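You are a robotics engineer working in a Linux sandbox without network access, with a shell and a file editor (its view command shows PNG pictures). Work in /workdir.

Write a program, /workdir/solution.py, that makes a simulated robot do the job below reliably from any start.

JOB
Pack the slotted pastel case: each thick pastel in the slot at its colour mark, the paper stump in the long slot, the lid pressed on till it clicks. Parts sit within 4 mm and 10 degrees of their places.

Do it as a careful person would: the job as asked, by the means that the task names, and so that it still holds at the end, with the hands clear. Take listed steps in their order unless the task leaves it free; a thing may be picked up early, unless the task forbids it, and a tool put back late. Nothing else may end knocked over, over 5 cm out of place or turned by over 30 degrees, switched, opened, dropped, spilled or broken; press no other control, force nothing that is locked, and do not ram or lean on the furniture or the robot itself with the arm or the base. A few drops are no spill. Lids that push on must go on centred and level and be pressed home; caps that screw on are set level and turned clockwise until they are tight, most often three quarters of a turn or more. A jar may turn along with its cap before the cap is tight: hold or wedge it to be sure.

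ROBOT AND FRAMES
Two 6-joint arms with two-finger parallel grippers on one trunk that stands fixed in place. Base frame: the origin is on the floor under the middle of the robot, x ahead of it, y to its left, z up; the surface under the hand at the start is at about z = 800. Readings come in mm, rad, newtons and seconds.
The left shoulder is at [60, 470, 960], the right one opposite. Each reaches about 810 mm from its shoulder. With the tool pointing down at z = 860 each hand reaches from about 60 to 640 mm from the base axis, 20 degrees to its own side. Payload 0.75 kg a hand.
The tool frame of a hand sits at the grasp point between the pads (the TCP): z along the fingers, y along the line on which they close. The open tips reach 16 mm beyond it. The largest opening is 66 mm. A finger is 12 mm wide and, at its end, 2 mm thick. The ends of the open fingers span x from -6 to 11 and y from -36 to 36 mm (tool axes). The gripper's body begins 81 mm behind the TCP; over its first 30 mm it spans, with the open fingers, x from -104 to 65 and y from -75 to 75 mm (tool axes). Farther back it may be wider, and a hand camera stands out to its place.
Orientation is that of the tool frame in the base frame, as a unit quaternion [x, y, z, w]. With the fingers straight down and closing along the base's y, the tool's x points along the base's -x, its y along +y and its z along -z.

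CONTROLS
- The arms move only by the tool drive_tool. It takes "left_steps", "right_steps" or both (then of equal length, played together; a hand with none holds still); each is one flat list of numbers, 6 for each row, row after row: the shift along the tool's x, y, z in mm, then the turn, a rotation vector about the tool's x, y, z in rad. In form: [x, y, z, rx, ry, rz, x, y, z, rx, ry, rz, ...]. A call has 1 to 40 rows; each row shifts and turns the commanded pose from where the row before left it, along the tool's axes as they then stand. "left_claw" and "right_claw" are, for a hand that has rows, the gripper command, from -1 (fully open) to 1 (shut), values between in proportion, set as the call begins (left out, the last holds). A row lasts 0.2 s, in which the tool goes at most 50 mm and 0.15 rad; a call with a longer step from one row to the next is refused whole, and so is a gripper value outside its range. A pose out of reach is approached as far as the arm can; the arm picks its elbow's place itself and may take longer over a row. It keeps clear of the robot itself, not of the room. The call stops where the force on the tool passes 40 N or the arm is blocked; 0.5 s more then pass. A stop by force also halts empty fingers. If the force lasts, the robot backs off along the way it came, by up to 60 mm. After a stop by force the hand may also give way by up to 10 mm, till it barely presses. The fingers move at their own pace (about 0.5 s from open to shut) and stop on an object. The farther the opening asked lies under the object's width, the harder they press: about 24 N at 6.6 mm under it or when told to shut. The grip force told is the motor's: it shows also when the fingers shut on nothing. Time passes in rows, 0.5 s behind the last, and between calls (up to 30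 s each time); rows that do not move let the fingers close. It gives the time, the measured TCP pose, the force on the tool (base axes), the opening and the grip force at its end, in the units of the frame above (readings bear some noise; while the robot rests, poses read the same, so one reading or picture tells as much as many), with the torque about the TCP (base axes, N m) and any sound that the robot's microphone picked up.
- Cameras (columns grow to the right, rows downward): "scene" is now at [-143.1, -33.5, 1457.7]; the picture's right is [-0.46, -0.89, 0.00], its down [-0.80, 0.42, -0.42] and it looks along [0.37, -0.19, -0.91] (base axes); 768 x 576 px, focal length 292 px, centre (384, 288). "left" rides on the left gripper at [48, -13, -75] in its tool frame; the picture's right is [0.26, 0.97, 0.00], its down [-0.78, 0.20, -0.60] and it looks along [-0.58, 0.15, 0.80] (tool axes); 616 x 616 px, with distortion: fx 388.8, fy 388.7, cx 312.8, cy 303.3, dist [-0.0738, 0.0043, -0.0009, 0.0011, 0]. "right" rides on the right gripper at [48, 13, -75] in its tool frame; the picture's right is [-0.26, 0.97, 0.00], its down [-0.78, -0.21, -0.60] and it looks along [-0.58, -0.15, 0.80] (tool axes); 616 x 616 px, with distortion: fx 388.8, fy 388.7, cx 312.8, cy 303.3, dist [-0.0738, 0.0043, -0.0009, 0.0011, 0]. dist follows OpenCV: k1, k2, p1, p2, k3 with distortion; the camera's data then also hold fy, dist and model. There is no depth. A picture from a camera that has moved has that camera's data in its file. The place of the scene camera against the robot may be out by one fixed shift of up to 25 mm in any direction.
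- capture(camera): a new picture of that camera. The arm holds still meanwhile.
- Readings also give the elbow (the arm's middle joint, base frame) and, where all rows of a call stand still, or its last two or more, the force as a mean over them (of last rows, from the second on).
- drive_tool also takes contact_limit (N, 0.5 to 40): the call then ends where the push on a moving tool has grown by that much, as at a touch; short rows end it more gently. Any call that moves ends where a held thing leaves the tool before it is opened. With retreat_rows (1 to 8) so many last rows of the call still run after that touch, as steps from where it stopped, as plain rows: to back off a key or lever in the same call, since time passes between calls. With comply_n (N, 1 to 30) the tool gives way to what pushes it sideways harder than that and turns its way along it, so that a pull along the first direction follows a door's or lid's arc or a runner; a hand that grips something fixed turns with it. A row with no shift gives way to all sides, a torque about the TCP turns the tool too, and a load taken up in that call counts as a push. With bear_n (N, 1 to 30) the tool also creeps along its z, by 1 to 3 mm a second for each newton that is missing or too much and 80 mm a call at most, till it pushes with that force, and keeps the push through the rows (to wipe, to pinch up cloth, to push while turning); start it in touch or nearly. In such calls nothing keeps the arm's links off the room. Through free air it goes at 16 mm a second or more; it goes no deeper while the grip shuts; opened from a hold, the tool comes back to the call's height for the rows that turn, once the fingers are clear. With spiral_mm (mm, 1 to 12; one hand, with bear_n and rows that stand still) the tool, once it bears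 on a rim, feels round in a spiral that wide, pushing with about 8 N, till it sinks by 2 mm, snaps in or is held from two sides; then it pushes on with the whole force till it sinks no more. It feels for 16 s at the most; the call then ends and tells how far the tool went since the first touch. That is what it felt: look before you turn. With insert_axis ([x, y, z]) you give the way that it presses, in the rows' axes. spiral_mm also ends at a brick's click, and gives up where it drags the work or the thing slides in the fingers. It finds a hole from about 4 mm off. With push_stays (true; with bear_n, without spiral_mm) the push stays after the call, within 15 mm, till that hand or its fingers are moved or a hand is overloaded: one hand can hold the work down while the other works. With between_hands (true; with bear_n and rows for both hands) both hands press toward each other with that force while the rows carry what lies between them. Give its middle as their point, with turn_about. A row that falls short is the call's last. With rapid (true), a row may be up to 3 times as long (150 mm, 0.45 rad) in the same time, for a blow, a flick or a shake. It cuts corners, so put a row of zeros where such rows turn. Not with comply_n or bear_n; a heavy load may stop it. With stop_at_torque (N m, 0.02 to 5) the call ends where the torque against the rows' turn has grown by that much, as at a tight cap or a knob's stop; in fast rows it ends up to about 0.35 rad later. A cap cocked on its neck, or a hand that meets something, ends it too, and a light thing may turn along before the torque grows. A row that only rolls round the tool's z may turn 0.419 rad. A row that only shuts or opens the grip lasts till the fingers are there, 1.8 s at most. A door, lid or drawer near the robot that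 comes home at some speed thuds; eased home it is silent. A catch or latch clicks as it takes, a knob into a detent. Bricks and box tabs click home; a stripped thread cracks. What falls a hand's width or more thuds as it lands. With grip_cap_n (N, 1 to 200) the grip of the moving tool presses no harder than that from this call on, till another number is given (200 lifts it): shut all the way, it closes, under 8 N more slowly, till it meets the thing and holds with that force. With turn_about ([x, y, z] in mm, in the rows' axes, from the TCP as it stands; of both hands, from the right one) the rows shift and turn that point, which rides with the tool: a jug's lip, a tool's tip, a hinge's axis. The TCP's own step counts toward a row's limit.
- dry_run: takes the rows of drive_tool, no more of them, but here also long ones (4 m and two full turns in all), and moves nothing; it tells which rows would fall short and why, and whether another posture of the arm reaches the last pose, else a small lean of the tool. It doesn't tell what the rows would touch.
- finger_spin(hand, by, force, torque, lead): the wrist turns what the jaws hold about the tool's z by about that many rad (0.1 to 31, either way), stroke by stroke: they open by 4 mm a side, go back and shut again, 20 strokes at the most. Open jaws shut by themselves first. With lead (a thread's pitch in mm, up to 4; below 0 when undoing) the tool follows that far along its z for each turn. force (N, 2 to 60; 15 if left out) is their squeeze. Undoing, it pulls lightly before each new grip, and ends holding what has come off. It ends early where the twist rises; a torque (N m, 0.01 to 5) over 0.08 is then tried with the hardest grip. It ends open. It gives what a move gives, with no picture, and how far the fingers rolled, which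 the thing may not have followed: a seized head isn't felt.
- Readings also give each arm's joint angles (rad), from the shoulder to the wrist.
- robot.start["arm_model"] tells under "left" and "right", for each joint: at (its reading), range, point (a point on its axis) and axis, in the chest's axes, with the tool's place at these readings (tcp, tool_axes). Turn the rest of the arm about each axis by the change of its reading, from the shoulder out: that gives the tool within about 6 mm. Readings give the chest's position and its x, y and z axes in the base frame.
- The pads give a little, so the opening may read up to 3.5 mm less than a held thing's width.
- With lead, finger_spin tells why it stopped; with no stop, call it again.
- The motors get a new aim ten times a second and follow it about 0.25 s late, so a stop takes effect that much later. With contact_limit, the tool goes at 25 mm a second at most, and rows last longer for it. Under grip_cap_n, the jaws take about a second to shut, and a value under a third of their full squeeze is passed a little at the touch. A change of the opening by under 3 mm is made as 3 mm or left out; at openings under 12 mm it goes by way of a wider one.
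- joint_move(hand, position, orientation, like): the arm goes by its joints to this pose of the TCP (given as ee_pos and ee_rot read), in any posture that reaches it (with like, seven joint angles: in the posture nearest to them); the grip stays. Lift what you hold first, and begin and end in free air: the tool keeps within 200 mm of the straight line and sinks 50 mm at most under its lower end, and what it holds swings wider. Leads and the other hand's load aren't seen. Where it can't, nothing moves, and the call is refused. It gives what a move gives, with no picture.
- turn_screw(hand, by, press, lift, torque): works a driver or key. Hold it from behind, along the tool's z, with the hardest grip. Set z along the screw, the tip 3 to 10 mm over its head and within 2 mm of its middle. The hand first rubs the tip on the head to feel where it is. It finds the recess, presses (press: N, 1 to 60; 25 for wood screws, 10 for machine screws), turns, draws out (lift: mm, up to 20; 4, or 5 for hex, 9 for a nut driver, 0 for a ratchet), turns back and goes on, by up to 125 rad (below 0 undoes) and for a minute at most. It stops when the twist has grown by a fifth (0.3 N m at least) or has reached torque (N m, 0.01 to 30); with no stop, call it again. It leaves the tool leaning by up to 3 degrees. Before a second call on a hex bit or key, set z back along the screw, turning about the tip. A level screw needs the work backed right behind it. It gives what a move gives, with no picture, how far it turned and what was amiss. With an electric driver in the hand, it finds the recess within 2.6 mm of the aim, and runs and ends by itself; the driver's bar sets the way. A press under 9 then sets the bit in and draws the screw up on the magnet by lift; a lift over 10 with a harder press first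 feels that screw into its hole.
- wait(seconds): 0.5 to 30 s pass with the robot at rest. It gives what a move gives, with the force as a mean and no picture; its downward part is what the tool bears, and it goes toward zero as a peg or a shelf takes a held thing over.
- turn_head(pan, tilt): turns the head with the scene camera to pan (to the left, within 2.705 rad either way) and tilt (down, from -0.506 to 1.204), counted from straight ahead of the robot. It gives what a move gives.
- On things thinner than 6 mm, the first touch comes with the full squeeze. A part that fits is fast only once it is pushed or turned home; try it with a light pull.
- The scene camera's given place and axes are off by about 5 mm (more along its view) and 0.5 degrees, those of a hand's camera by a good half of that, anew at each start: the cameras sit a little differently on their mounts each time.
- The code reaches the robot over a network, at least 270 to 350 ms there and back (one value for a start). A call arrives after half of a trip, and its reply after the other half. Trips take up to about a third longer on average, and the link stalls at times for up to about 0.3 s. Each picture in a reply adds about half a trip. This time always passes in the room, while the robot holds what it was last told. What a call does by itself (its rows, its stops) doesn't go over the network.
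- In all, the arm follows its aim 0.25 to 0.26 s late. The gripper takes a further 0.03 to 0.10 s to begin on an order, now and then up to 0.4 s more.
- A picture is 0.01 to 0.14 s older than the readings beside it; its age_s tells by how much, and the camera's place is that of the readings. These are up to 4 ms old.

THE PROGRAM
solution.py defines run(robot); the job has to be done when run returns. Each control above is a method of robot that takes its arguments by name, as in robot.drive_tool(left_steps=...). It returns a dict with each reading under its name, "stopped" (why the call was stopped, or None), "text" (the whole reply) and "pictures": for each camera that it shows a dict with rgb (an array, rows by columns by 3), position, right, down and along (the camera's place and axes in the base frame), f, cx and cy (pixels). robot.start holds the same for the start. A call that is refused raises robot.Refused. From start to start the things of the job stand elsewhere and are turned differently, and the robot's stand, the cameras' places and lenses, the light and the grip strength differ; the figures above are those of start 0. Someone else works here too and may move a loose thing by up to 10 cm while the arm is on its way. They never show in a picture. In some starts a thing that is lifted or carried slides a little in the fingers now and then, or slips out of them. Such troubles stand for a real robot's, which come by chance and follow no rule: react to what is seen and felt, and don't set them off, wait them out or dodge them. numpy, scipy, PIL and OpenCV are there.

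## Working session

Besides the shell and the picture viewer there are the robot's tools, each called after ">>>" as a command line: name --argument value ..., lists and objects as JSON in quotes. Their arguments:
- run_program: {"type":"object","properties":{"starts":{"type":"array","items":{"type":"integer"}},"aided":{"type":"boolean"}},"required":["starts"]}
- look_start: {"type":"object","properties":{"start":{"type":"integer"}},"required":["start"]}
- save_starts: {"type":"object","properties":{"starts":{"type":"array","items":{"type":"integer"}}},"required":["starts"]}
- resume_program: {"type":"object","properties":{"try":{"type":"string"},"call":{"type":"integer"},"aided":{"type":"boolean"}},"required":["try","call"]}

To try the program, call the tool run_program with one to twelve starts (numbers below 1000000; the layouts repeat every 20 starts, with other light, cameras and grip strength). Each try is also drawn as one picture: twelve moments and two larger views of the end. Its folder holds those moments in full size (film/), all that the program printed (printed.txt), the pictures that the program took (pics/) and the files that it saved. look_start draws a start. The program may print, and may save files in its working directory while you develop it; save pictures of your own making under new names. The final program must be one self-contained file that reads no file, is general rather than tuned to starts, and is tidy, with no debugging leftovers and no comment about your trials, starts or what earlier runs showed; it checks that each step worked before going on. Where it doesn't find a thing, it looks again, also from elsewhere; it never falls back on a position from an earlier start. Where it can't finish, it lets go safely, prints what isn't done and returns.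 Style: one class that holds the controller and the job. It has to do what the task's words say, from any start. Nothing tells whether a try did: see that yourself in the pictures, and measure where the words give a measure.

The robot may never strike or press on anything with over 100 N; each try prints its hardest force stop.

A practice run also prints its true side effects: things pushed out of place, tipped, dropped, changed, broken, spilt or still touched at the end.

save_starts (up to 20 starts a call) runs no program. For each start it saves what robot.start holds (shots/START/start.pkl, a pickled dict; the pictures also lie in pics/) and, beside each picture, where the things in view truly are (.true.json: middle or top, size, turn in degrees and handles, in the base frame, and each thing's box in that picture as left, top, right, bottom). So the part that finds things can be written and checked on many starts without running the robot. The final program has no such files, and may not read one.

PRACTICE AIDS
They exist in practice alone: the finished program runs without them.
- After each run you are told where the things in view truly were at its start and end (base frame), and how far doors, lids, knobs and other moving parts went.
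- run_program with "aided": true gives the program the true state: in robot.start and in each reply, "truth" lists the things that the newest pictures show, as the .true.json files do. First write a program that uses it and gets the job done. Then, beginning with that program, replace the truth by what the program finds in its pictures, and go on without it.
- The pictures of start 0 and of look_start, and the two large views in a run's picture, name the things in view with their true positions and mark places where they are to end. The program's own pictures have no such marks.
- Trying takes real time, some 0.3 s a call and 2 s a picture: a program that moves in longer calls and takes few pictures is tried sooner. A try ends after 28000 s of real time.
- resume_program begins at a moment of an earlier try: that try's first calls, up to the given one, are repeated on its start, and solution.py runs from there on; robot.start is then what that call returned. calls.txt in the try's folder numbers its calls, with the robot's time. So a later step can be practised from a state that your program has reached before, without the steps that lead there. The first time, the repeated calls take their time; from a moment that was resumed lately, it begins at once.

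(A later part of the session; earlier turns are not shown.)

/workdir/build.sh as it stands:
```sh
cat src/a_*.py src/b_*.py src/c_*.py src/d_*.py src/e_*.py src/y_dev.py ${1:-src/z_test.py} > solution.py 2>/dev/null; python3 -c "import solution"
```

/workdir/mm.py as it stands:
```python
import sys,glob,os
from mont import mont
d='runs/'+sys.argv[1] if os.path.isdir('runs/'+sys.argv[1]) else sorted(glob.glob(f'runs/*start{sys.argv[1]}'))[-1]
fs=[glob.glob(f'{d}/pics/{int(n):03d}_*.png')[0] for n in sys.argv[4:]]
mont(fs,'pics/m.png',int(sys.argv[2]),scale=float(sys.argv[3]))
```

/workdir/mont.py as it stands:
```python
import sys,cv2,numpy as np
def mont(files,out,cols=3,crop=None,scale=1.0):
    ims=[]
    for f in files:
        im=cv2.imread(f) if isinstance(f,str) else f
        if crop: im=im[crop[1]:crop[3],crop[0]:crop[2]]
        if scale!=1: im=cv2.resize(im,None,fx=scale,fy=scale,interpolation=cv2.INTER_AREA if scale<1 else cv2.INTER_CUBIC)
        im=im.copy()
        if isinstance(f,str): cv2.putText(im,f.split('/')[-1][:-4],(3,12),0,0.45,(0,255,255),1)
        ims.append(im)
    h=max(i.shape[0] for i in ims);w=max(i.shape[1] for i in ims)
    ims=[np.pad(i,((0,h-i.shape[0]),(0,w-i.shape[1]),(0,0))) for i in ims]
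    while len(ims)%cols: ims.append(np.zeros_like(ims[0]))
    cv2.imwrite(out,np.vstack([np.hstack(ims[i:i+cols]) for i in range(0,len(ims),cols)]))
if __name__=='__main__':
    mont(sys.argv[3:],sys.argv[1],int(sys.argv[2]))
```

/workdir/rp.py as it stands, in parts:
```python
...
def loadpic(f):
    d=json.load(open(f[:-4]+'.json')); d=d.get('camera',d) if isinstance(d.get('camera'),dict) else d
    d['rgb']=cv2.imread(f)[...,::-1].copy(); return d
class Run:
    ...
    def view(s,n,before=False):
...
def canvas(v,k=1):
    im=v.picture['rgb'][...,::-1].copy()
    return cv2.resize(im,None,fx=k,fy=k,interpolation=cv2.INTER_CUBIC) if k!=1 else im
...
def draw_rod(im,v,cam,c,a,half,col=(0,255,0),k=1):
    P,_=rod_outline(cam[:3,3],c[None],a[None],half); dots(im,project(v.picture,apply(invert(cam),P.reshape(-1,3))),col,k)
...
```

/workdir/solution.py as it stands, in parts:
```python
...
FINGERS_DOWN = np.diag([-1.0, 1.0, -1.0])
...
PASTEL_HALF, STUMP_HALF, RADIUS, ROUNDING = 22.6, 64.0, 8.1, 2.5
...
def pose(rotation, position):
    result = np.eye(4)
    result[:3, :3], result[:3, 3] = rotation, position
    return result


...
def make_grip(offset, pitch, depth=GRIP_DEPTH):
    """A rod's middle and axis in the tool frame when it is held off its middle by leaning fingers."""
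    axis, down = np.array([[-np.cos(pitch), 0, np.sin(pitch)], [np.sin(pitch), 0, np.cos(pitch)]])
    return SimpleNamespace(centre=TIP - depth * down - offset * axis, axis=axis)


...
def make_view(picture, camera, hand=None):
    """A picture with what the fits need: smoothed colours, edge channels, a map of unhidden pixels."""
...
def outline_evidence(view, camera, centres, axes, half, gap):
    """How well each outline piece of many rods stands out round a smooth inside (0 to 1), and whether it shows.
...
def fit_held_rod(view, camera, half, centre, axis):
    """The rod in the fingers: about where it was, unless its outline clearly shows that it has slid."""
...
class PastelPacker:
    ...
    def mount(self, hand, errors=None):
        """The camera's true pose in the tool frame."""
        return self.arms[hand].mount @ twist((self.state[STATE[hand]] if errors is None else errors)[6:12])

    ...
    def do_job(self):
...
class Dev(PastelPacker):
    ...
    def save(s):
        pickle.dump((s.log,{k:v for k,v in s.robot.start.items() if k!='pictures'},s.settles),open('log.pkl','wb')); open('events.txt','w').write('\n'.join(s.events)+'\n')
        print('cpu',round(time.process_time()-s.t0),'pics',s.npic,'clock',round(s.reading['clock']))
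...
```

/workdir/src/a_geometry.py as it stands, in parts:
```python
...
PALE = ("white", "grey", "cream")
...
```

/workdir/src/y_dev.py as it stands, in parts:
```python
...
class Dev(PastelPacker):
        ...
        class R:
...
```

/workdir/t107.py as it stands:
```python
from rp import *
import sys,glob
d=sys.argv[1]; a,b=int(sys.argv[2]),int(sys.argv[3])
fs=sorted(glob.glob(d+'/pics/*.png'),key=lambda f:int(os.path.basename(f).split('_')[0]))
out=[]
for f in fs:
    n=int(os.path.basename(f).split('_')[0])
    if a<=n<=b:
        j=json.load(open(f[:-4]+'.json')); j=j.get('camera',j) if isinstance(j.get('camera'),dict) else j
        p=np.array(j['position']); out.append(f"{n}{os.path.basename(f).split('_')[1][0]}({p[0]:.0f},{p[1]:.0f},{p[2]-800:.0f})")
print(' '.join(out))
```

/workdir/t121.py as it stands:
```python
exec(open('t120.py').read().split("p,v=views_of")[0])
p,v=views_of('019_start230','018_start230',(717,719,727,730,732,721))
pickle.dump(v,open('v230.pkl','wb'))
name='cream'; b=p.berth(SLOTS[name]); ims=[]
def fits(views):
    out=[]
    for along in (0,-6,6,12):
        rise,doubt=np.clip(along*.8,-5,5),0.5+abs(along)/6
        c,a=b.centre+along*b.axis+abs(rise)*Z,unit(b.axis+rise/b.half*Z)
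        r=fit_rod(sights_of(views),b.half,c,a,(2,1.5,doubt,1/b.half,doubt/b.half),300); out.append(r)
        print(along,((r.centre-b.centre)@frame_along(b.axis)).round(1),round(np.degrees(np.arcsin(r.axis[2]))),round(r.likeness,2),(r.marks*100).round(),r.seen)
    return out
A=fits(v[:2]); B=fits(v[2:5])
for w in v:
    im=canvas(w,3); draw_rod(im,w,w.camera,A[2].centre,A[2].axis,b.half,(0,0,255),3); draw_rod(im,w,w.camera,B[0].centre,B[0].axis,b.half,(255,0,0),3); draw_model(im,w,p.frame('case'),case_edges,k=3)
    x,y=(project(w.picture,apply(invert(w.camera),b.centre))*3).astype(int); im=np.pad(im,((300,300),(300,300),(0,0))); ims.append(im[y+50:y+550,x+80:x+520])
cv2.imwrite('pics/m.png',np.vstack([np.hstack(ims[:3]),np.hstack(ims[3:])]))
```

View /workdir/pics/m.png

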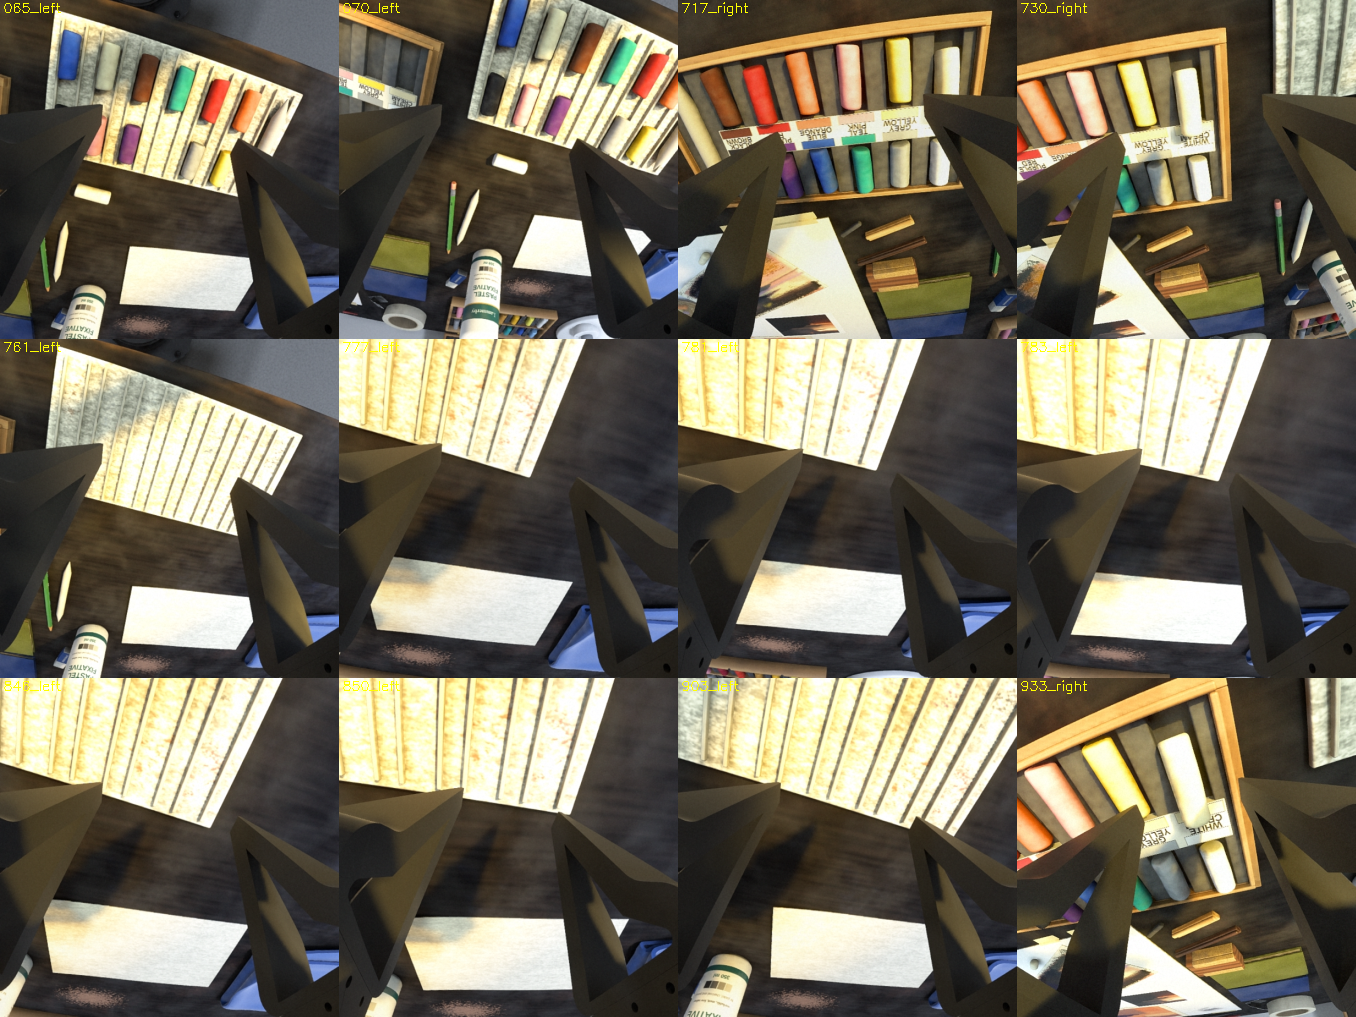

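```bash
cd /workdir && sed -i 's/730,732,721/730,732,755/' t121.py && OMP_NUM_THREADS=1 timeout 560 python3 t121.py >/dev/null && echo ok
```

```text
ok
```

View /workdir/pics/m.png

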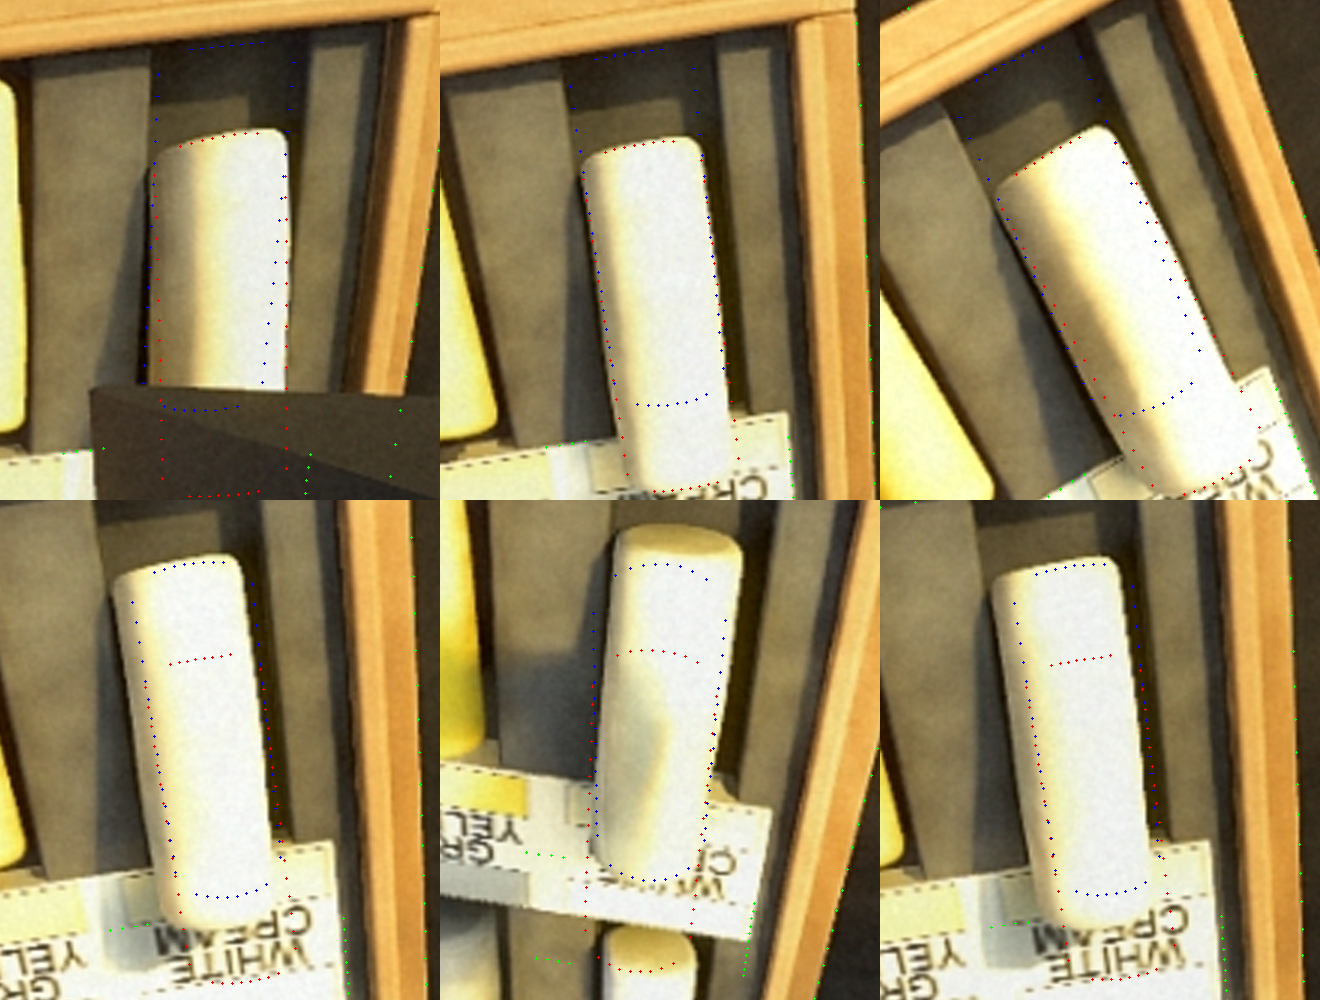

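```bash
cd /workdir && python3 t107.py runs/018_start230 360 470 | fold -w 230
```

```text
371r(439,-196,136) 373r(442,-197,126) 375r(378,-110,261) 378r(441,-197,124) 392r(440,-198,152) 395l(313,102,134) 397l(314,105,121) 406l(313,105,132) 408l(376,72,115) 410r(366,-91,153) 412r(368,-72,139) 422r(357,-7,137) 424r(364,-8
,129) 431r(366,-10,148) 434l(372,257,135) 436l(371,255,124) 447l(373,260,133) 449l(354,70,117) 451r(390,-93,154) 453r(388,-74,141) 462r(377,-46,138) 465r(372,-45,118)
```

```bash
cd /workdir && python3 mm.py 018_start230 3 0.72 408 410 412 422 424 431 && echo ok; sed -n '412,432p' runs/018_start230/calls.txt | cut -c1-200
```

```text
ok
412 710.1 s drive_tool
413 711.3 s drive_tool
414 712.7 s drive_tool
415 714.6 s drive_tool
416 718.3 s drive_tool
417 721.7 s drive_tool
418 722.0 s capture
419 724.3 s drive_tool
420 724.6 s capture
421 727.1 s drive_tool
422 728.7 s drive_tool
423 730.1 s drive_tool
424 731.5 s drive_tool
425 733.5 s drive_tool
426 734.9 s drive_tool
427 735.2 s capture
428 739.6 s drive_tool
429 742.9 s drive_tool
430 743.2 s capture
431 744.9 s drive_tool
432 745.1 s capture
```

View /workdir/pics/m.png

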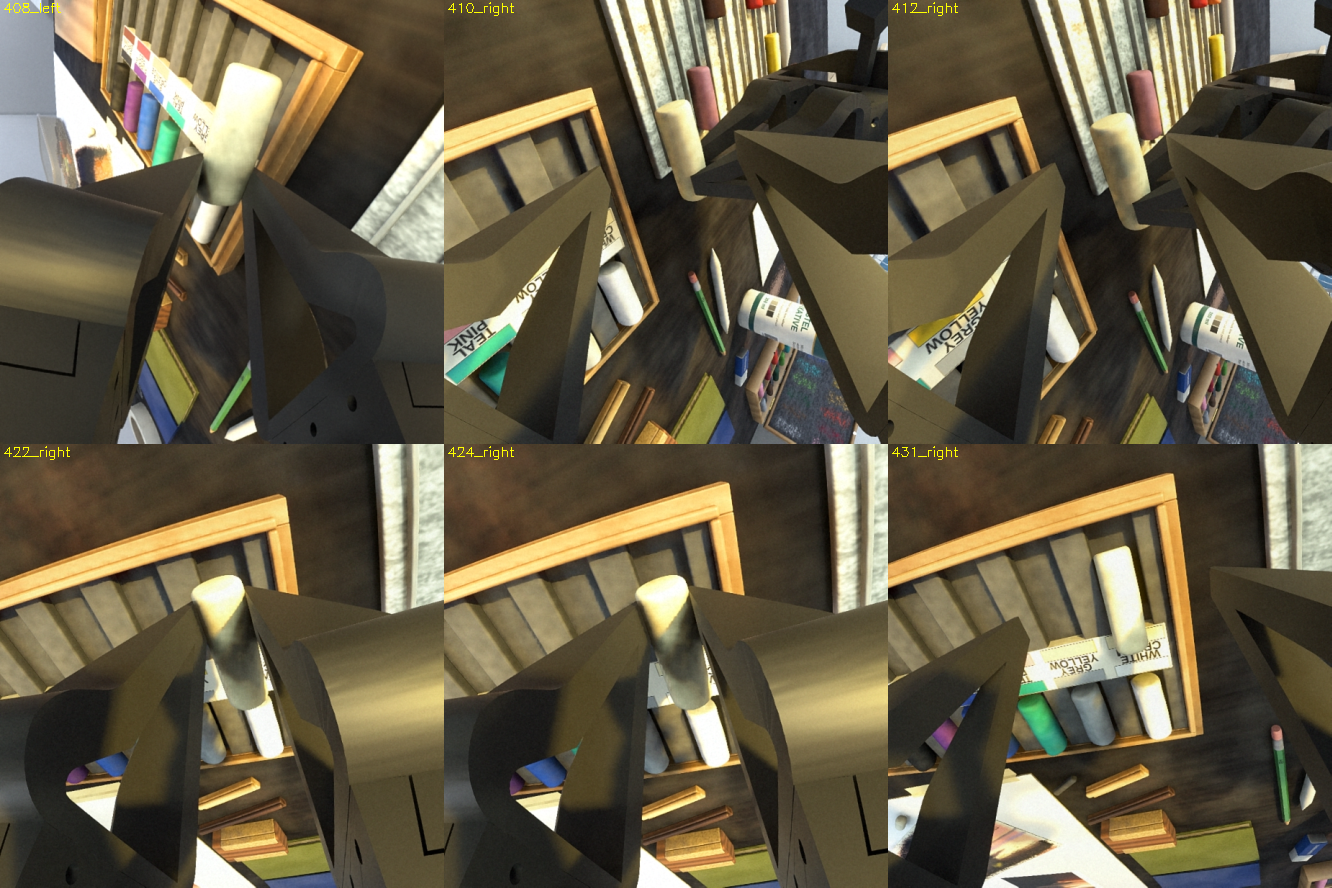

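```bash
cd /workdir && grep -H " slid " runs/01[3-9]*/events.txt | sed 's/runs.//; s/.events.txt//' | cut -c1-90; cat > t122.py <<'EOF'
from rp import *
import solution as S
cv2.setNumThreads(1)
r=Run('019_start230'); p=r.p; r.view(100); cam=pose(FINGERS_DOWN,0)@p.mount('right'); ims=[]
print([ (e['n'],e['grips']['right']) for e in r.log if e['tag']==('grip','cream') and e['hand']=='right'][:1])
for n in (422,424):
    v=make_view(loadpic(f'runs/018_start230/pics/{n}_right.png'),None,'right'); v.free=v.clear
    for sh,pitch in ((-11.5,0),(-16,0),(-16,.3)):
        g=make_grip(sh,pitch,7); s=fit_held_rod(v,cam,PASTEL_HALF,FINGERS_DOWN@g.centre,FINGERS_DOWN@g.axis)
        ev,sh_=outline_evidence(v,cam,s.centre[None],s.axis[None],PASTEL_HALF,.5)
        print(n,g.centre,'->',FINGERS_DOWN@s.centre,round(np.degrees(np.arcsin((FINGERS_DOWN@s.axis)[2]))),(ev*100).round().astype(int))
        im=canvas(v,2); draw_rod(im,v,cam,FINGERS_DOWN@g.centre,FINGERS_DOWN@g.axis,PASTEL_HALF,(255,0,0),2); draw_rod(im,v,cam,s.centre,s.axis,PASTEL_HALF,(0,0,255),2); ims.append(im[280:820,420:860])
cv2.imwrite('pics/m.png',np.vstack([np.hstack(ims[:3]),np.hstack(ims[3:6])]))
EOF
OMP_NUM_THREADS=1 timeout 560 python3 t122.py
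```

```text
013_start141:[584 t2925] slid right [ 0.8 -0.  -0.1] 7
013_start149:[105 t674] slid right [ 4.6  0.1 -1. ] -2
013_start149:[107 t681] slid right [-4.2 -0.3  0.4] 0
013_start153:[150 t972] slid right [ 3.2 -0.1 -0.3] 0
013_start153:[168 t1145] slid right [3.8 0.3 0.1] 1
013_start156:[38 t219] slid left [ 3.9 -0.3 -0.4] 0
013_start159:[79 t574] slid right [3.8 0.7 0. ] 0
014_start149:[49 t249] slid right [-2.3 -0.1  0.7] -7
014_start149:[197 t1337] slid left [ 2.4 -0.5 -2.3] -7
014_start163:[95 t653] slid left [-9.5 -0.   0.1] -2
014_start167:[93 t596] slid left [-6.9  0.1  0.4] 2
014_start170:[88 t591] slid right [ 4.2  0.3 -0.3] -1
014_start174:[40 t153] slid left [ 2.8  0.  -0.5] -7
014_start174:[85 t544] slid right [3.4 0.5 0.1] 1
015_start163:[122 t797] slid right [10.2 -0.4 -0.3] 0
015_start163:[135 t888] slid left [-3.4 -0.1  0.1] -1
015_start170:[113 t735] slid right [ 3.4  0.4 -0.2] 0
015_start174:[113 t687] slid right [4.  0.5 0.5] 0
016_start181:[85 t608] slid right [5.2 0.5 0.2] -1
016_start183:[55 t310] slid right [-3.5  0.7  0.8] 0
016_start183:[104 t701] slid left [-13.    0.2   0.2] 2
016_start192:[36 t150] slid left [ 4.1 -0.1 -0.4] 0
017_start204:[89 t618] slid right [ 3.1  0.3 -0.2] 0
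017_start204:[98 t690] slid right [8.1 0.4 0.6] -2
017_start204:[99 t693] slid right [-7.4  0.1  0. ] 4
017_start206:[39 t167] slid left [ 3.   0.  -0.5] 0
017_start206:[86 t543] slid right [ 3.4  0.2 -0.8] 0
017_start208:[102 t737] slid left [-4.7  0.2 -0.1] 2
017_start208:[130 t978] slid right [ 3.1  0.4 -0.5] 0
017_start215:[36 t170] slid left [3.7 0.3 0.1] -1
019_start230:[150 t1104] slid left [-5.6  0.5 -0.4] -1
019_start236:[166 t1180] slid right [-4.6 -0.7  0.3] -2
[(97, {'centre': array([-8.6,  0. ,  8.8]), 'axis': array([-1., -0., -0.])})]
422 [-8.4  0.  10. ] -> [-9.5 -0.5  9.4] 0 [[33 41 66 59 44 34 37 45 25 25 31 38]]
422 [-12.9   0.   10. ] -> [-9.5 -0.4  9.4] 0 [[32 41 68 65 43 31 51 61 25 26 34 44]]
422 [-14.3   0.   15. ] -> [-7.7 -0.  13.2] 21 [[31 39 36 57 39 24 38 57 43 44 58 33]]
424 [-8.4  0.  10. ] -> [-9.1  0.2  9.2] -2 [[15 37 46 47 24 42 37 45 27 26 39 45]]
424 [-12.9   0.   10. ] -> [-10.4  -0.3   9.8] 0 [[35 27 54 55 34 37 21 56 20 22 48 60]]
424 [-14.3   0.   15. ] -> [-7.6 -0.4 12.2] 18 [[24 47 53 56 46 46 56 62 37 44 30 39]]
```

View /workdir/pics/m.png

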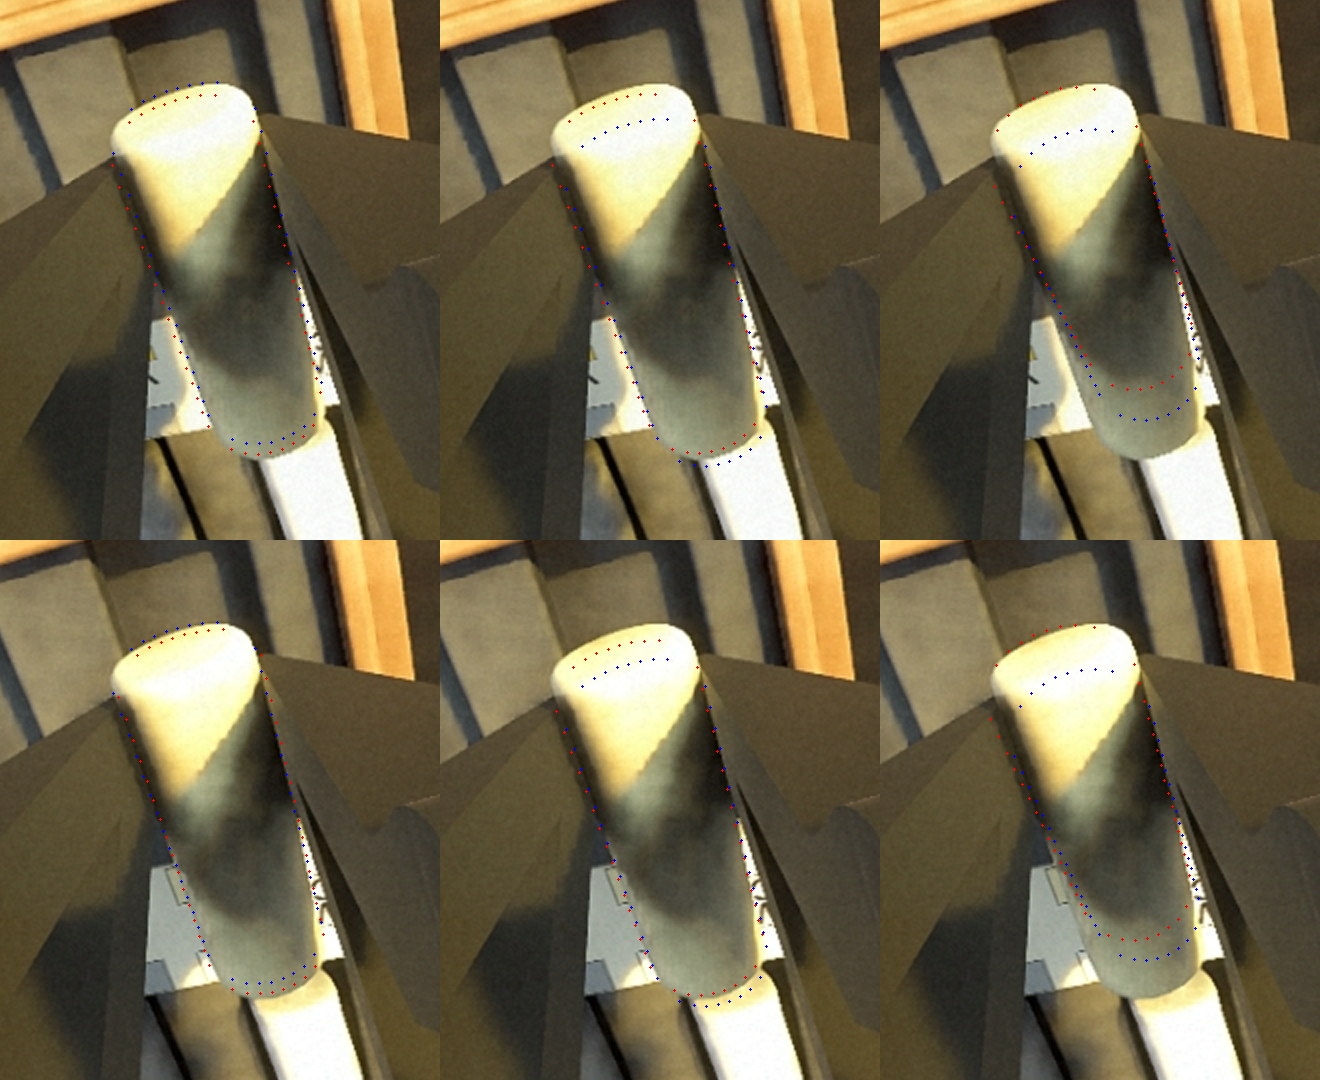

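```bash
cd /workdir && cat >> hv.py <<'EOF'
def longer(k,f=None):
    return lambda v,cam,half,c,a: (f or plain)(v,cam,half+k*(half==PASTEL_HALF),c,a)
l4=longer(.4); l7=longer(.7); l10=longer(1.0)
EOF
cat > t123.py <<'EOF'
from t111 import *
rng=np.random.default_rng(3)
def some(l,k): return [l[i] for i in rng.permutation(len(l))[:k]]
G={'black':some([d for d in D if d['name']=='black' and d['hand']=='right'],70),'pale':some([d for d in D if d['name'] in PALE],50),'rest':some([d for d in D if d['name'] not in PALE+('black','stump')],40)}
slides=(0,-6,7)
for fn in sys.argv[1:]:
    for tag,sel in G.items():
        with Pool(2) as P: R=np.array(P.map(one,[(d,('hv',fn),slides) for d in sel],2))
        ok=abs(R[:,0,0])<3; e=R[ok,0,1]
        print(fn,tag,'mean %.2f rms %.2f'%(e.mean(),np.sqrt(np.mean(e**2))),'>2.5:',int((abs(e)>2.5).sum()),'>3.5:',int((abs(e)>3.5).sum()),'recover',' '.join('%+d:%.2f'%(s,np.mean(abs(R[:,j,1][~np.isnan(R[:,j,1])])<3)) for j,s in enumerate(slides) if s),flush=True)
EOF
(OMP_NUM_THREADS=1 nohup python3 -u t123.py plain l7 l4 l10 > b3.txt 2>&1 &); sleep 575; cat b3.txt
```

```text
plain black mean -0.59 rms 2.17 >2.5: 6 >3.5: 3 recover -6:0.62 +7:0.78
plain pale mean -0.11 rms 0.93 >2.5: 0 >3.5: 0 recover -6:0.85 +7:0.81
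plain rest mean -0.20 rms 0.86 >2.5: 0 >3.5: 0 recover -6:0.82 +7:0.95
l7 black mean 0.19 rms 2.18 >2.5: 10 >3.5: 6 recover -6:0.60 +7:0.78
l7 pale mean 0.44 rms 1.10 >2.5: 0 >3.5: 0 recover -6:0.87 +7:0.88
l7 rest mean 0.25 rms 0.86 >2.5: 0 >3.5: 0 recover -6:0.90 +7:0.95
l4 black mean 0.21 rms 2.20 >2.5: 9 >3.5: 6 recover -6:0.59 +7:0.88
l4 pale mean 0.15 rms 0.96 >2.5: 0 >3.5: 0 recover -6:0.89 +7:0.85
```

```bash
cd /workdir && pkill -f t123; cat b3.txt | tail -4; cat > src/z_ride.py <<'EOF'
class Ride(Dev):
    done=set(); off=0
    def put(s,hand,place):
        name=s.arms[hand].load.name; rng=np.random.default_rng(int(abs(s.robot.start['left_ee_pos'][0])*10)+len(name))
        s.off=0
        if name in('black','cream','stump') and name not in s.done and place[0]=='case':
            s.done.add(name); s.off=9.*rng.choice([-1,1]); s.ev('INJECT',name,s.off)
        try: super().put(hand,place)
        finally: s.off=0
    def placing(s,hand,rod,grip,place):
        return super().placing(hand,rod,grip,(place[0],np.add(place[1],[0,s.off,4*bool(s.off)])))
def run(robot):
    p=Ride(robot)
    try: p.do_job()
    except Exception: print(traceback.format_exc()[-700:])
    p.save()
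EOF
./build.sh src/z_ride.py && python3 -m pyflakes solution.py 2>/dev/null | head; awk 'length>120' src/[a-e]_*.py
```

```text
l4 rest mean 0.06 rms 0.84 >2.5: 0 >3.5: 0 recover -6:0.90 +7:0.97
l10 black mean 0.40 rms 2.22 >2.5: 11 >3.5: 6 recover -6:0.60 +7:0.73
l10 pale mean 0.68 rms 1.19 >2.5: 0 >3.5: 0 recover -6:0.85 +7:0.92
l10 rest mean 0.66 rms 1.09 >2.5: 0 >3.5: 0 recover -6:0.92 +7:0.92
        """The named rod at its slot, and how far it stands beyond the play that this leaves it; None if it is not there.
```

>>> run_program --starts '[250,253,257,262,264,268]' --aided true

```text
start 250: the program ran to its end; ended at 1988 s after 1100 calls; force stops 0; side effects: none; picture: runs/020_start250/film.png
truly, at the start (base frame, mm): slotted pastel case middle [435.0, -138.0, 810.0], turned -97.0 degrees; thick cream pastel middle [342.0, 110.0, 814.0], turned -2.0 degrees; thick yellow pastel middle [421.0, 263.0, 814.0], turned -2.0 degrees; thick pink pastel middle [416.0, 107.0, 814.0], turned -2.0 degrees; thick orange pastel middle [348.0, 266.0, 814.0], turned -2.0 degrees; thick red pastel middle [346.0, 227.0, 814.0], turned -2.0 degrees; thick brown pastel middle [343.0, 149.0, 814.0], turned -2.0 degrees; thick white pastel middle [498.0, 111.0, 808.0], turned 85.0 degrees; thick grey pastel middle [420.0, 224.0, 814.0], turned -2.0 degrees; thick teal pastel middle [344.0, 188.0, 814.0], turned -2.0 degrees; thick blue pastel middle [340.0, 71.0, 814.0], turned -2.0 degrees; thick purple pastel middle [417.0, 146.0, 814.0], turned -2.0 degrees; thick black pastel middle [414.0, 68.0, 814.0], turned -2.0 degrees; thick paper stump middle [386.0, 306.0, 814.0], turned -2.0 degrees; pastel case lid middle [402.0, -463.0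, 821.0], turned -87.0 degrees; ribbed sorting board middle [381.0, 187.0, 805.0], turned -92.0 degrees
truly, at the end (base frame, mm): slotted pastel case middle [434.0, -138.0, 810.0], turned -97.0 degrees; thick cream pastel middle [408.0, -26.0, 817.0], turned -4.0 degrees; thick yellow pastel middle [404.0, -60.0, 817.0], turned -7.0 degrees; thick pink pastel middle [398.0, -98.0, 817.0], turned -7.0 degrees; thick orange pastel middle [395.0, -131.0, 817.0], turned -8.0 degrees; thick red pastel middle [390.0, -171.0, 817.0], turned -7.0 degrees; thick brown pastel middle [385.0, -205.0, 818.0], turned -6.0 degrees; pastel case lid middle [434.0, -138.0, 838.0], turned -97.0 degrees; ribbed sorting board middle [380.0, 180.0, 805.0], turned -95.0 degrees; cream pastel middle [588.0, -374.0, 807.0], turned -52.0 degrees; graphite stick middle [571.0, -141.0, 803.0], turned 122.0 degrees; oak moulding sample middle [580.0, -95.0, 805.0], turned 108.0 degrees; blank pastel card middle [655.0, 295.0, 803.0], turned -88.0 degrees; sunset painting middle [681.0, -352.0, 808.0], turned -63.0 degrees; walnut moulding sample middle [626.0, -99.0, 805.0], turned 108.0 degrees; blending stump middle [625.0, 71.0, 805.0], turned -6.0 degrees
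Setback: the cream pastel does not seem to lie in its slot.
Setback: the paper stump does not seem to lie in its slot.
Setback: not everything is in its slot.
Setback: not everything is in its slot.
The case is packed and shut.
cpu 244 pics 300 clock 1988

start 253: the program ran to its end; ended at 1786 s after 1010 calls; force stops 0; side effects: none; picture: runs/020_start253/film.png
truly, at the start (base frame, mm): slotted pastel case middle [438.0, -205.0, 810.0], turned -93.0 degrees; thick cream pastel middle [337.0, 31.0, 814.0], turned 0.0 degrees; thick yellow pastel middle [411.0, 187.0, 814.0], turned 0.0 degrees; thick pink pastel middle [494.0, 57.0, 808.0], turned 94.0 degrees; thick orange pastel middle [337.0, 187.0, 814.0], turned 0.0 degrees; thick red pastel middle [337.0, 148.0, 814.0], turned 0.0 degrees; thick brown pastel middle [337.0, 70.0, 814.0], turned 0.0 degrees; thick white pastel middle [411.0, 109.0, 814.0], turned 0.0 degrees; thick grey pastel middle [411.0, 148.0, 814.0], turned 0.0 degrees; thick teal pastel middle [337.0, 109.0, 814.0], turned 0.0 degrees; thick blue pastel middle [337.0, -8.0, 814.0], turned 0.0 degrees; thick purple pastel middle [411.0, 70.0, 814.0], turned 0.0 degrees; thick black pastel middle [495.0, -15.0, 808.0], turned 91.0 degrees; thick paper stump middle [374.0, 228.0, 814.0], turned 0.0 degrees; pastel case lid middle [420.0, -519.0, 821.0], turned -82.0 degrees; ribbed sorting board middle [374.0, 109.0, 805.0], turned -90.0 degrees
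truly, at the end (base frame, mm): slotted pastel case middle [440.0, -204.0, 810.0], turned -93.0 degrees; thick cream pastel middle [405.0, -95.0, 817.0], turned -1.0 degrees; thick yellow pastel middle [402.0, -132.0, 817.0], turned 0.0 degrees; thick pink pastel middle [402.0, -165.0, 817.0], turned 175.0 degrees; thick orange pastel middle [401.0, -201.0, 817.0], turned -4.0 degrees; thick red pastel middle [398.0, -238.0, 817.0], turned -3.0 degrees; thick brown pastel middle [397.0, -274.0, 818.0], turned -6.0 degrees; pastel case lid middle [440.0, -204.0, 838.0], turned -93.0 degrees; ribbed sorting board middle [374.0, 108.0, 805.0], turned -90.0 degrees; cream pastel middle [588.0, -424.0, 807.0], turned -52.0 degrees; oak moulding sample middle [580.0, -145.0, 805.0], turned 108.0 degrees; blank pastel card middle [655.0, 245.0, 803.0], turned -88.0 degrees; walnut moulding sample middle [626.0, -149.0, 805.0], turned 108.0 degrees; sunset painting middle [681.0, -402.0, 808.0], turned -63.0 degrees; microfibre cloth middle [680.0, 473.0, 811.0], its own corners [[598.0, 551.0, 803.0], [596.0, 540.0, 809.0], [584.0, 534.0, 812.0], [605.0, 552.0, 820.0]], 27% lying open; sanding block middle [672.0, -154.0, 810.0], turned -89.0 degrees
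Setback: the black pastel does not seem to lie in its slot.
Setback: the cream pastel does not seem to lie in its slot.
Setback: the paper stump does not seem to lie in its slot.
Setback: not everything is in its slot.
The case is packed and shut.
cpu 247 pics 270 clock 1786

start 257: the program ran to its end; ended at 1583 s after 899 calls; force stops 0; side effects: none; picture: runs/020_start257/film.png
truly, at the start (base frame, mm): slotted pastel case middle [372.0, -154.0, 810.0], turned -98.0 degrees; thick cream pastel middle [303.0, 83.0, 814.0], turned -5.0 degrees; thick yellow pastel middle [391.0, 232.0, 814.0], turned -5.0 degrees; thick pink pastel middle [376.0, 76.0, 814.0], turned -5.0 degrees; thick orange pastel middle [317.0, 238.0, 814.0], turned -5.0 degrees; thick red pastel middle [313.0, 199.0, 814.0], turned -5.0 degrees; thick brown pastel middle [306.0, 122.0, 814.0], turned -5.0 degrees; thick white pastel middle [383.0, 154.0, 814.0], turned -5.0 degrees; thick grey pastel middle [387.0, 193.0, 814.0], turned -5.0 degrees; thick teal pastel middle [309.0, 161.0, 814.0], turned -5.0 degrees; thick blue pastel middle [299.0, 44.0, 814.0], turned -5.0 degrees; thick purple pastel middle [380.0, 115.0, 814.0], turned -5.0 degrees; thick black pastel middle [419.0, 28.0, 812.0], turned -29.0 degrees; thick paper stump middle [357.0, 276.0, 814.0], turned -5.0 degrees; pastel case lid middle [389.0, -460.0, 821.0], turned -93.0 degrees; ribbed sorting board middle [346.0, 157.0, 805.0], turned -95.0 degrees
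truly, at the end (base frame, mm): slotted pastel case middle [373.0, -153.0, 810.0], turned -97.0 degrees; thick cream pastel middle [349.0, -40.0, 817.0], turned -5.0 degrees; thick yellow pastel middle [343.0, -77.0, 817.0], turned -9.0 degrees; thick pink pastel middle [338.0, -110.0, 817.0], turned -7.0 degrees; thick orange pastel middle [334.0, -148.0, 817.0], turned -8.0 degrees; thick red pastel middle [328.0, -181.0, 817.0], turned -7.0 degrees; thick brown pastel middle [323.0, -220.0, 818.0], turned -6.0 degrees; pastel case lid middle [373.0, -153.0, 838.0], turned -97.0 degrees; ribbed sorting board middle [347.0, 154.0, 805.0], turned -96.0 degrees; cream pastel middle [538.0, -374.0, 807.0], turned -52.0 degrees; blank pastel card middle [605.0, 295.0, 803.0], turned -88.0 degrees; sunset painting middle [631.0, -352.0, 808.0], turned -63.0 degrees; oak moulding sample middle [530.0, -95.0, 805.0], turned 108.0 degrees; walnut moulding sample middle [576.0, -99.0, 805.0], turned 108.0 degrees; blending stump middle [575.0, 71.0, 805.0], turned -6.0 degrees; microfibre cloth middle [630.0, 523.0, 811.0], its own corners [[548.0, 601.0, 803.0], [546.0, 591.0, 809.0], [534.0, 585.0, 812.0], [555.0, 602.0, 820.0]], 27% lying open
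Setback: the cream pastel does not seem to lie in its slot.
Setback: the paper stump does not seem to lie in its slot.
The case is packed and shut.
cpu 191 pics 236 clock 1583

start 262: the program ran to its end; ended at 1705 s after 952 calls; force stops 0; side effects: none; picture: runs/020_start262/film.png
truly, at the start (base frame, mm): slotted pastel case middle [338.0, -163.0, 810.0], turned -87.0 degrees; thick cream pastel middle [314.0, 97.0, 814.0], turned 6.0 degrees; thick yellow pastel middle [369.0, 260.0, 814.0], turned 7.0 degrees; thick pink pastel middle [445.0, 60.0, 811.0], turned -41.0 degrees; thick orange pastel middle [296.0, 252.0, 814.0], turned 7.0 degrees; thick red pastel middle [300.0, 213.0, 814.0], turned 7.0 degrees; thick brown pastel middle [309.0, 135.0, 814.0], turned 7.0 degrees; thick white pastel middle [378.0, 183.0, 814.0], turned 7.0 degrees; thick grey pastel middle [374.0, 221.0, 814.0], turned 7.0 degrees; thick teal pastel middle [304.0, 174.0, 814.0], turned 7.0 degrees; thick blue pastel middle [318.0, 58.0, 814.0], turned 7.0 degrees; thick purple pastel middle [383.0, 144.0, 814.0], turned 7.0 degrees; thick black pastel middle [346.0, 11.0, 808.0], turned 172.0 degrees; thick paper stump middle [328.0, 297.0, 814.0], turned 7.0 degrees; pastel case lid middle [338.0, -458.0, 821.0], turned -92.0 degrees; ribbed sorting board middle [341.0, 178.0, 805.0], turned -83.0 degrees
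truly, at the end (base frame, mm): slotted pastel case middle [338.0, -163.0, 810.0], turned -87.0 degrees; thick yellow pastel middle [294.0, -92.0, 817.0], turned 5.0 degrees; thick pink pastel middle [296.0, -126.0, 817.0], turned 3.0 degrees; thick orange pastel middle [298.0, -165.0, 817.0], turned 4.0 degrees; thick red pastel middle [302.0, -203.0, 818.0], turned 4.0 degrees; thick brown pastel middle [301.0, -236.0, 818.0], turned 5.0 degrees; pastel case lid middle [338.0, -163.0, 838.0], turned -87.0 degrees; ribbed sorting board middle [340.0, 179.0, 805.0], turned -84.0 degrees; cream pastel middle [538.0, -374.0, 807.0], turned -52.0 degrees; graphite stick middle [521.0, -141.0, 803.0], turned 122.0 degrees; blank pastel card middle [605.0, 295.0, 803.0], turned -88.0 degrees; oak moulding sample middle [530.0, -95.0, 805.0], turned 108.0 degrees; sunset painting middle [631.0, -352.0, 808.0], turned -63.0 degrees; walnut moulding sample middle [576.0, -99.0, 805.0], turned 108.0 degrees; microfibre cloth middle [630.0, 523.0, 811.0], its own corners [[548.0, 601.0, 803.0], [546.0, 591.0, 809.0], [534.0, 585.0, 812.0], [555.0, 602.0, 820.0]], 27% lying open; blending stump middle [575.0, 71.0, 805.0], turned -6.0 degrees
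Setback: the black pastel does not seem to lie in its slot.
Setback: the cream pastel does not seem to lie in its slot.
Setback: the paper stump does not seem to lie in its slot.
The case is packed and shut.
cpu 239 pics 262 clock 1705

start 264: the program ran to its end; ended at 1887 s after 1094 calls; force stops 0; side effects: none; picture: runs/020_start264/film.png
truly, at the start (base frame, mm): slotted pastel case middle [462.0, -161.0, 810.0], turned -97.0 degrees; thick cream pastel middle [392.0, 91.0, 814.0], turned -7.0 degrees; thick yellow pastel middle [484.0, 238.0, 814.0], turned -7.0 degrees; thick pink pastel middle [466.0, 83.0, 814.0], turned -7.0 degrees; thick orange pastel middle [411.0, 246.0, 814.0], turned -7.0 degrees; thick red pastel middle [406.0, 207.0, 814.0], turned -7.0 degrees; thick brown pastel middle [397.0, 130.0, 814.0], turned -7.0 degrees; thick white pastel middle [474.0, 160.0, 814.0], turned -7.0 degrees; thick grey pastel middle [523.0, 196.0, 813.0], turned -3.0 degrees; thick teal pastel middle [401.0, 169.0, 814.0], turned -7.0 degrees; thick blue pastel middle [366.0, -6.0, 808.0], turned 157.0 degrees; thick purple pastel middle [470.0, 121.0, 814.0], turned -7.0 degrees; thick black pastel middle [484.0, -17.0, 808.0], turned 173.0 degrees; thick paper stump middle [452.0, 283.0, 814.0], turned -7.0 degrees; pastel case lid middle [468.0, -468.0, 821.0], turned -88.0 degrees; ribbed sorting board middle [438.0, 165.0, 805.0], turned -97.0 degrees
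truly, at the end (base frame, mm): slotted pastel case middle [462.0, -161.0, 810.0], turned -97.0 degrees; thick cream pastel middle [435.0, -47.0, 817.0], turned -5.0 degrees; thick yellow pastel middle [432.0, -85.0, 817.0], turned -4.0 degrees; thick pink pastel middle [428.0, -119.0, 817.0], turned -6.0 degrees; thick orange pastel middle [423.0, -156.0, 817.0], turned -7.0 degrees; thick red pastel middle [417.0, -194.0, 818.0], turned -8.0 degrees; thick brown pastel middle [415.0, -228.0, 818.0], turned -5.0 degrees; pastel case lid middle [462.0, -161.0, 838.0], turned -97.0 degrees; ribbed sorting board middle [438.0, 165.0, 805.0], turned -97.0 degrees; cream pastel middle [638.0, -374.0, 807.0], turned -52.0 degrees; graphite stick middle [621.0, -141.0, 803.0], turned 122.0 degrees; blank pastel card middle [705.0, 295.0, 803.0], turned -88.0 degrees; oak moulding sample middle [630.0, -95.0, 805.0], turned 108.0 degrees; sunset painting middle [731.0, -352.0, 808.0], turned -63.0 degrees
Setback: the black pastel does not seem to lie in its slot.
Setback: the paper stump does not seem to lie in its slot.
The case is packed and shut.
cpu 197 pics 269 clock 1887

start 268: the program ran to its end; ended at 1534 s after 882 calls; force stops 0; side effects: none; picture: runs/020_start268/film.png
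truly, at the start (base frame, mm): slotted pastel case middle [327.0, -83.0, 810.0], turned -88.0 degrees; thick cream pastel middle [317.0, 147.0, 814.0], turned 6.0 degrees; thick yellow pastel middle [374.0, 310.0, 814.0], turned 6.0 degrees; thick pink pastel middle [391.0, 155.0, 814.0], turned 6.0 degrees; thick orange pastel middle [301.0, 302.0, 814.0], turned 6.0 degrees; thick red pastel middle [305.0, 263.0, 814.0], turned 6.0 degrees; thick brown pastel middle [313.0, 186.0, 814.0], turned 6.0 degrees; thick white pastel middle [382.0, 233.0, 814.0], turned 6.0 degrees; thick grey pastel middle [378.0, 272.0, 814.0], turned 6.0 degrees; thick teal pastel middle [309.0, 225.0, 814.0], turned 6.0 degrees; thick blue pastel middle [321.0, 108.0, 814.0], turned 6.0 degrees; thick purple pastel middle [387.0, 194.0, 814.0], turned 6.0 degrees; thick black pastel middle [395.0, 116.0, 814.0], turned 6.0 degrees; thick paper stump middle [333.0, 347.0, 814.0], turned 6.0 degrees; pastel case lid middle [369.0, -398.0, 821.0], turned -103.0 degrees; ribbed sorting board middle [346.0, 229.0, 805.0], turned -84.0 degrees
truly, at the end (base frame, mm): slotted pastel case middle [327.0, -83.0, 810.0], turned -88.0 degrees; pastel case lid middle [327.0, -83.0, 838.0], turned -88.0 degrees; ribbed sorting board middle [346.0, 230.0, 805.0], turned -85.0 degrees; cream pastel middle [538.0, -324.0, 807.0], turned -52.0 degrees; blank pastel card middle [605.0, 345.0, 803.0], turned -88.0 degrees; graphite stick middle [521.0, -91.0, 803.0], turned 122.0 degrees; sunset painting middle [631.0, -302.0, 808.0], turned -63.0 degrees; blending stump middle [575.0, 121.0, 805.0], turned -6.0 degrees; oak moulding sample middle [530.0, -45.0, 805.0], turned 108.0 degrees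; fixative pump middle [670.0, 175.0, 996.0], slid to -0.0 (shut 0.0, open 6.0); pencil middle [590.0, 95.0, 804.0], turned 3.0 degrees; fixative bottle middle [670.0, 175.0, 890.0], turned -90.0 degrees; walnut moulding sample middle [576.0, -49.0, 805.0], turned 108.0 degrees; terracotta pastel middle [671.0, -482.0, 811.0], turned -92.0 degrees; microfibre cloth middle [630.0, 573.0, 811.0], its own corners [[548.0, 651.0, 803.0], [546.0, 640.0, 809.0], [534.0, 634.0, 812.0], [555.0, 652.0, 820.0]], 27% lying open; brown pastel middle [663.0, -522.0, 813.0], turned -119.0 degrees
truly, parts that move: fixative pump slides from 0 (shut) to 6 (open) mm: -0 at the start, -0 to -0 on the way, -0 at the end
Setback: the black pastel does not seem to lie in its slot.
Setback: the cream pastel does not seem to lie in its slot.
Setback: the paper stump does not seem to lie in its slot.
The case is packed and shut.
cpu 233 pics 247 clock 1533
```

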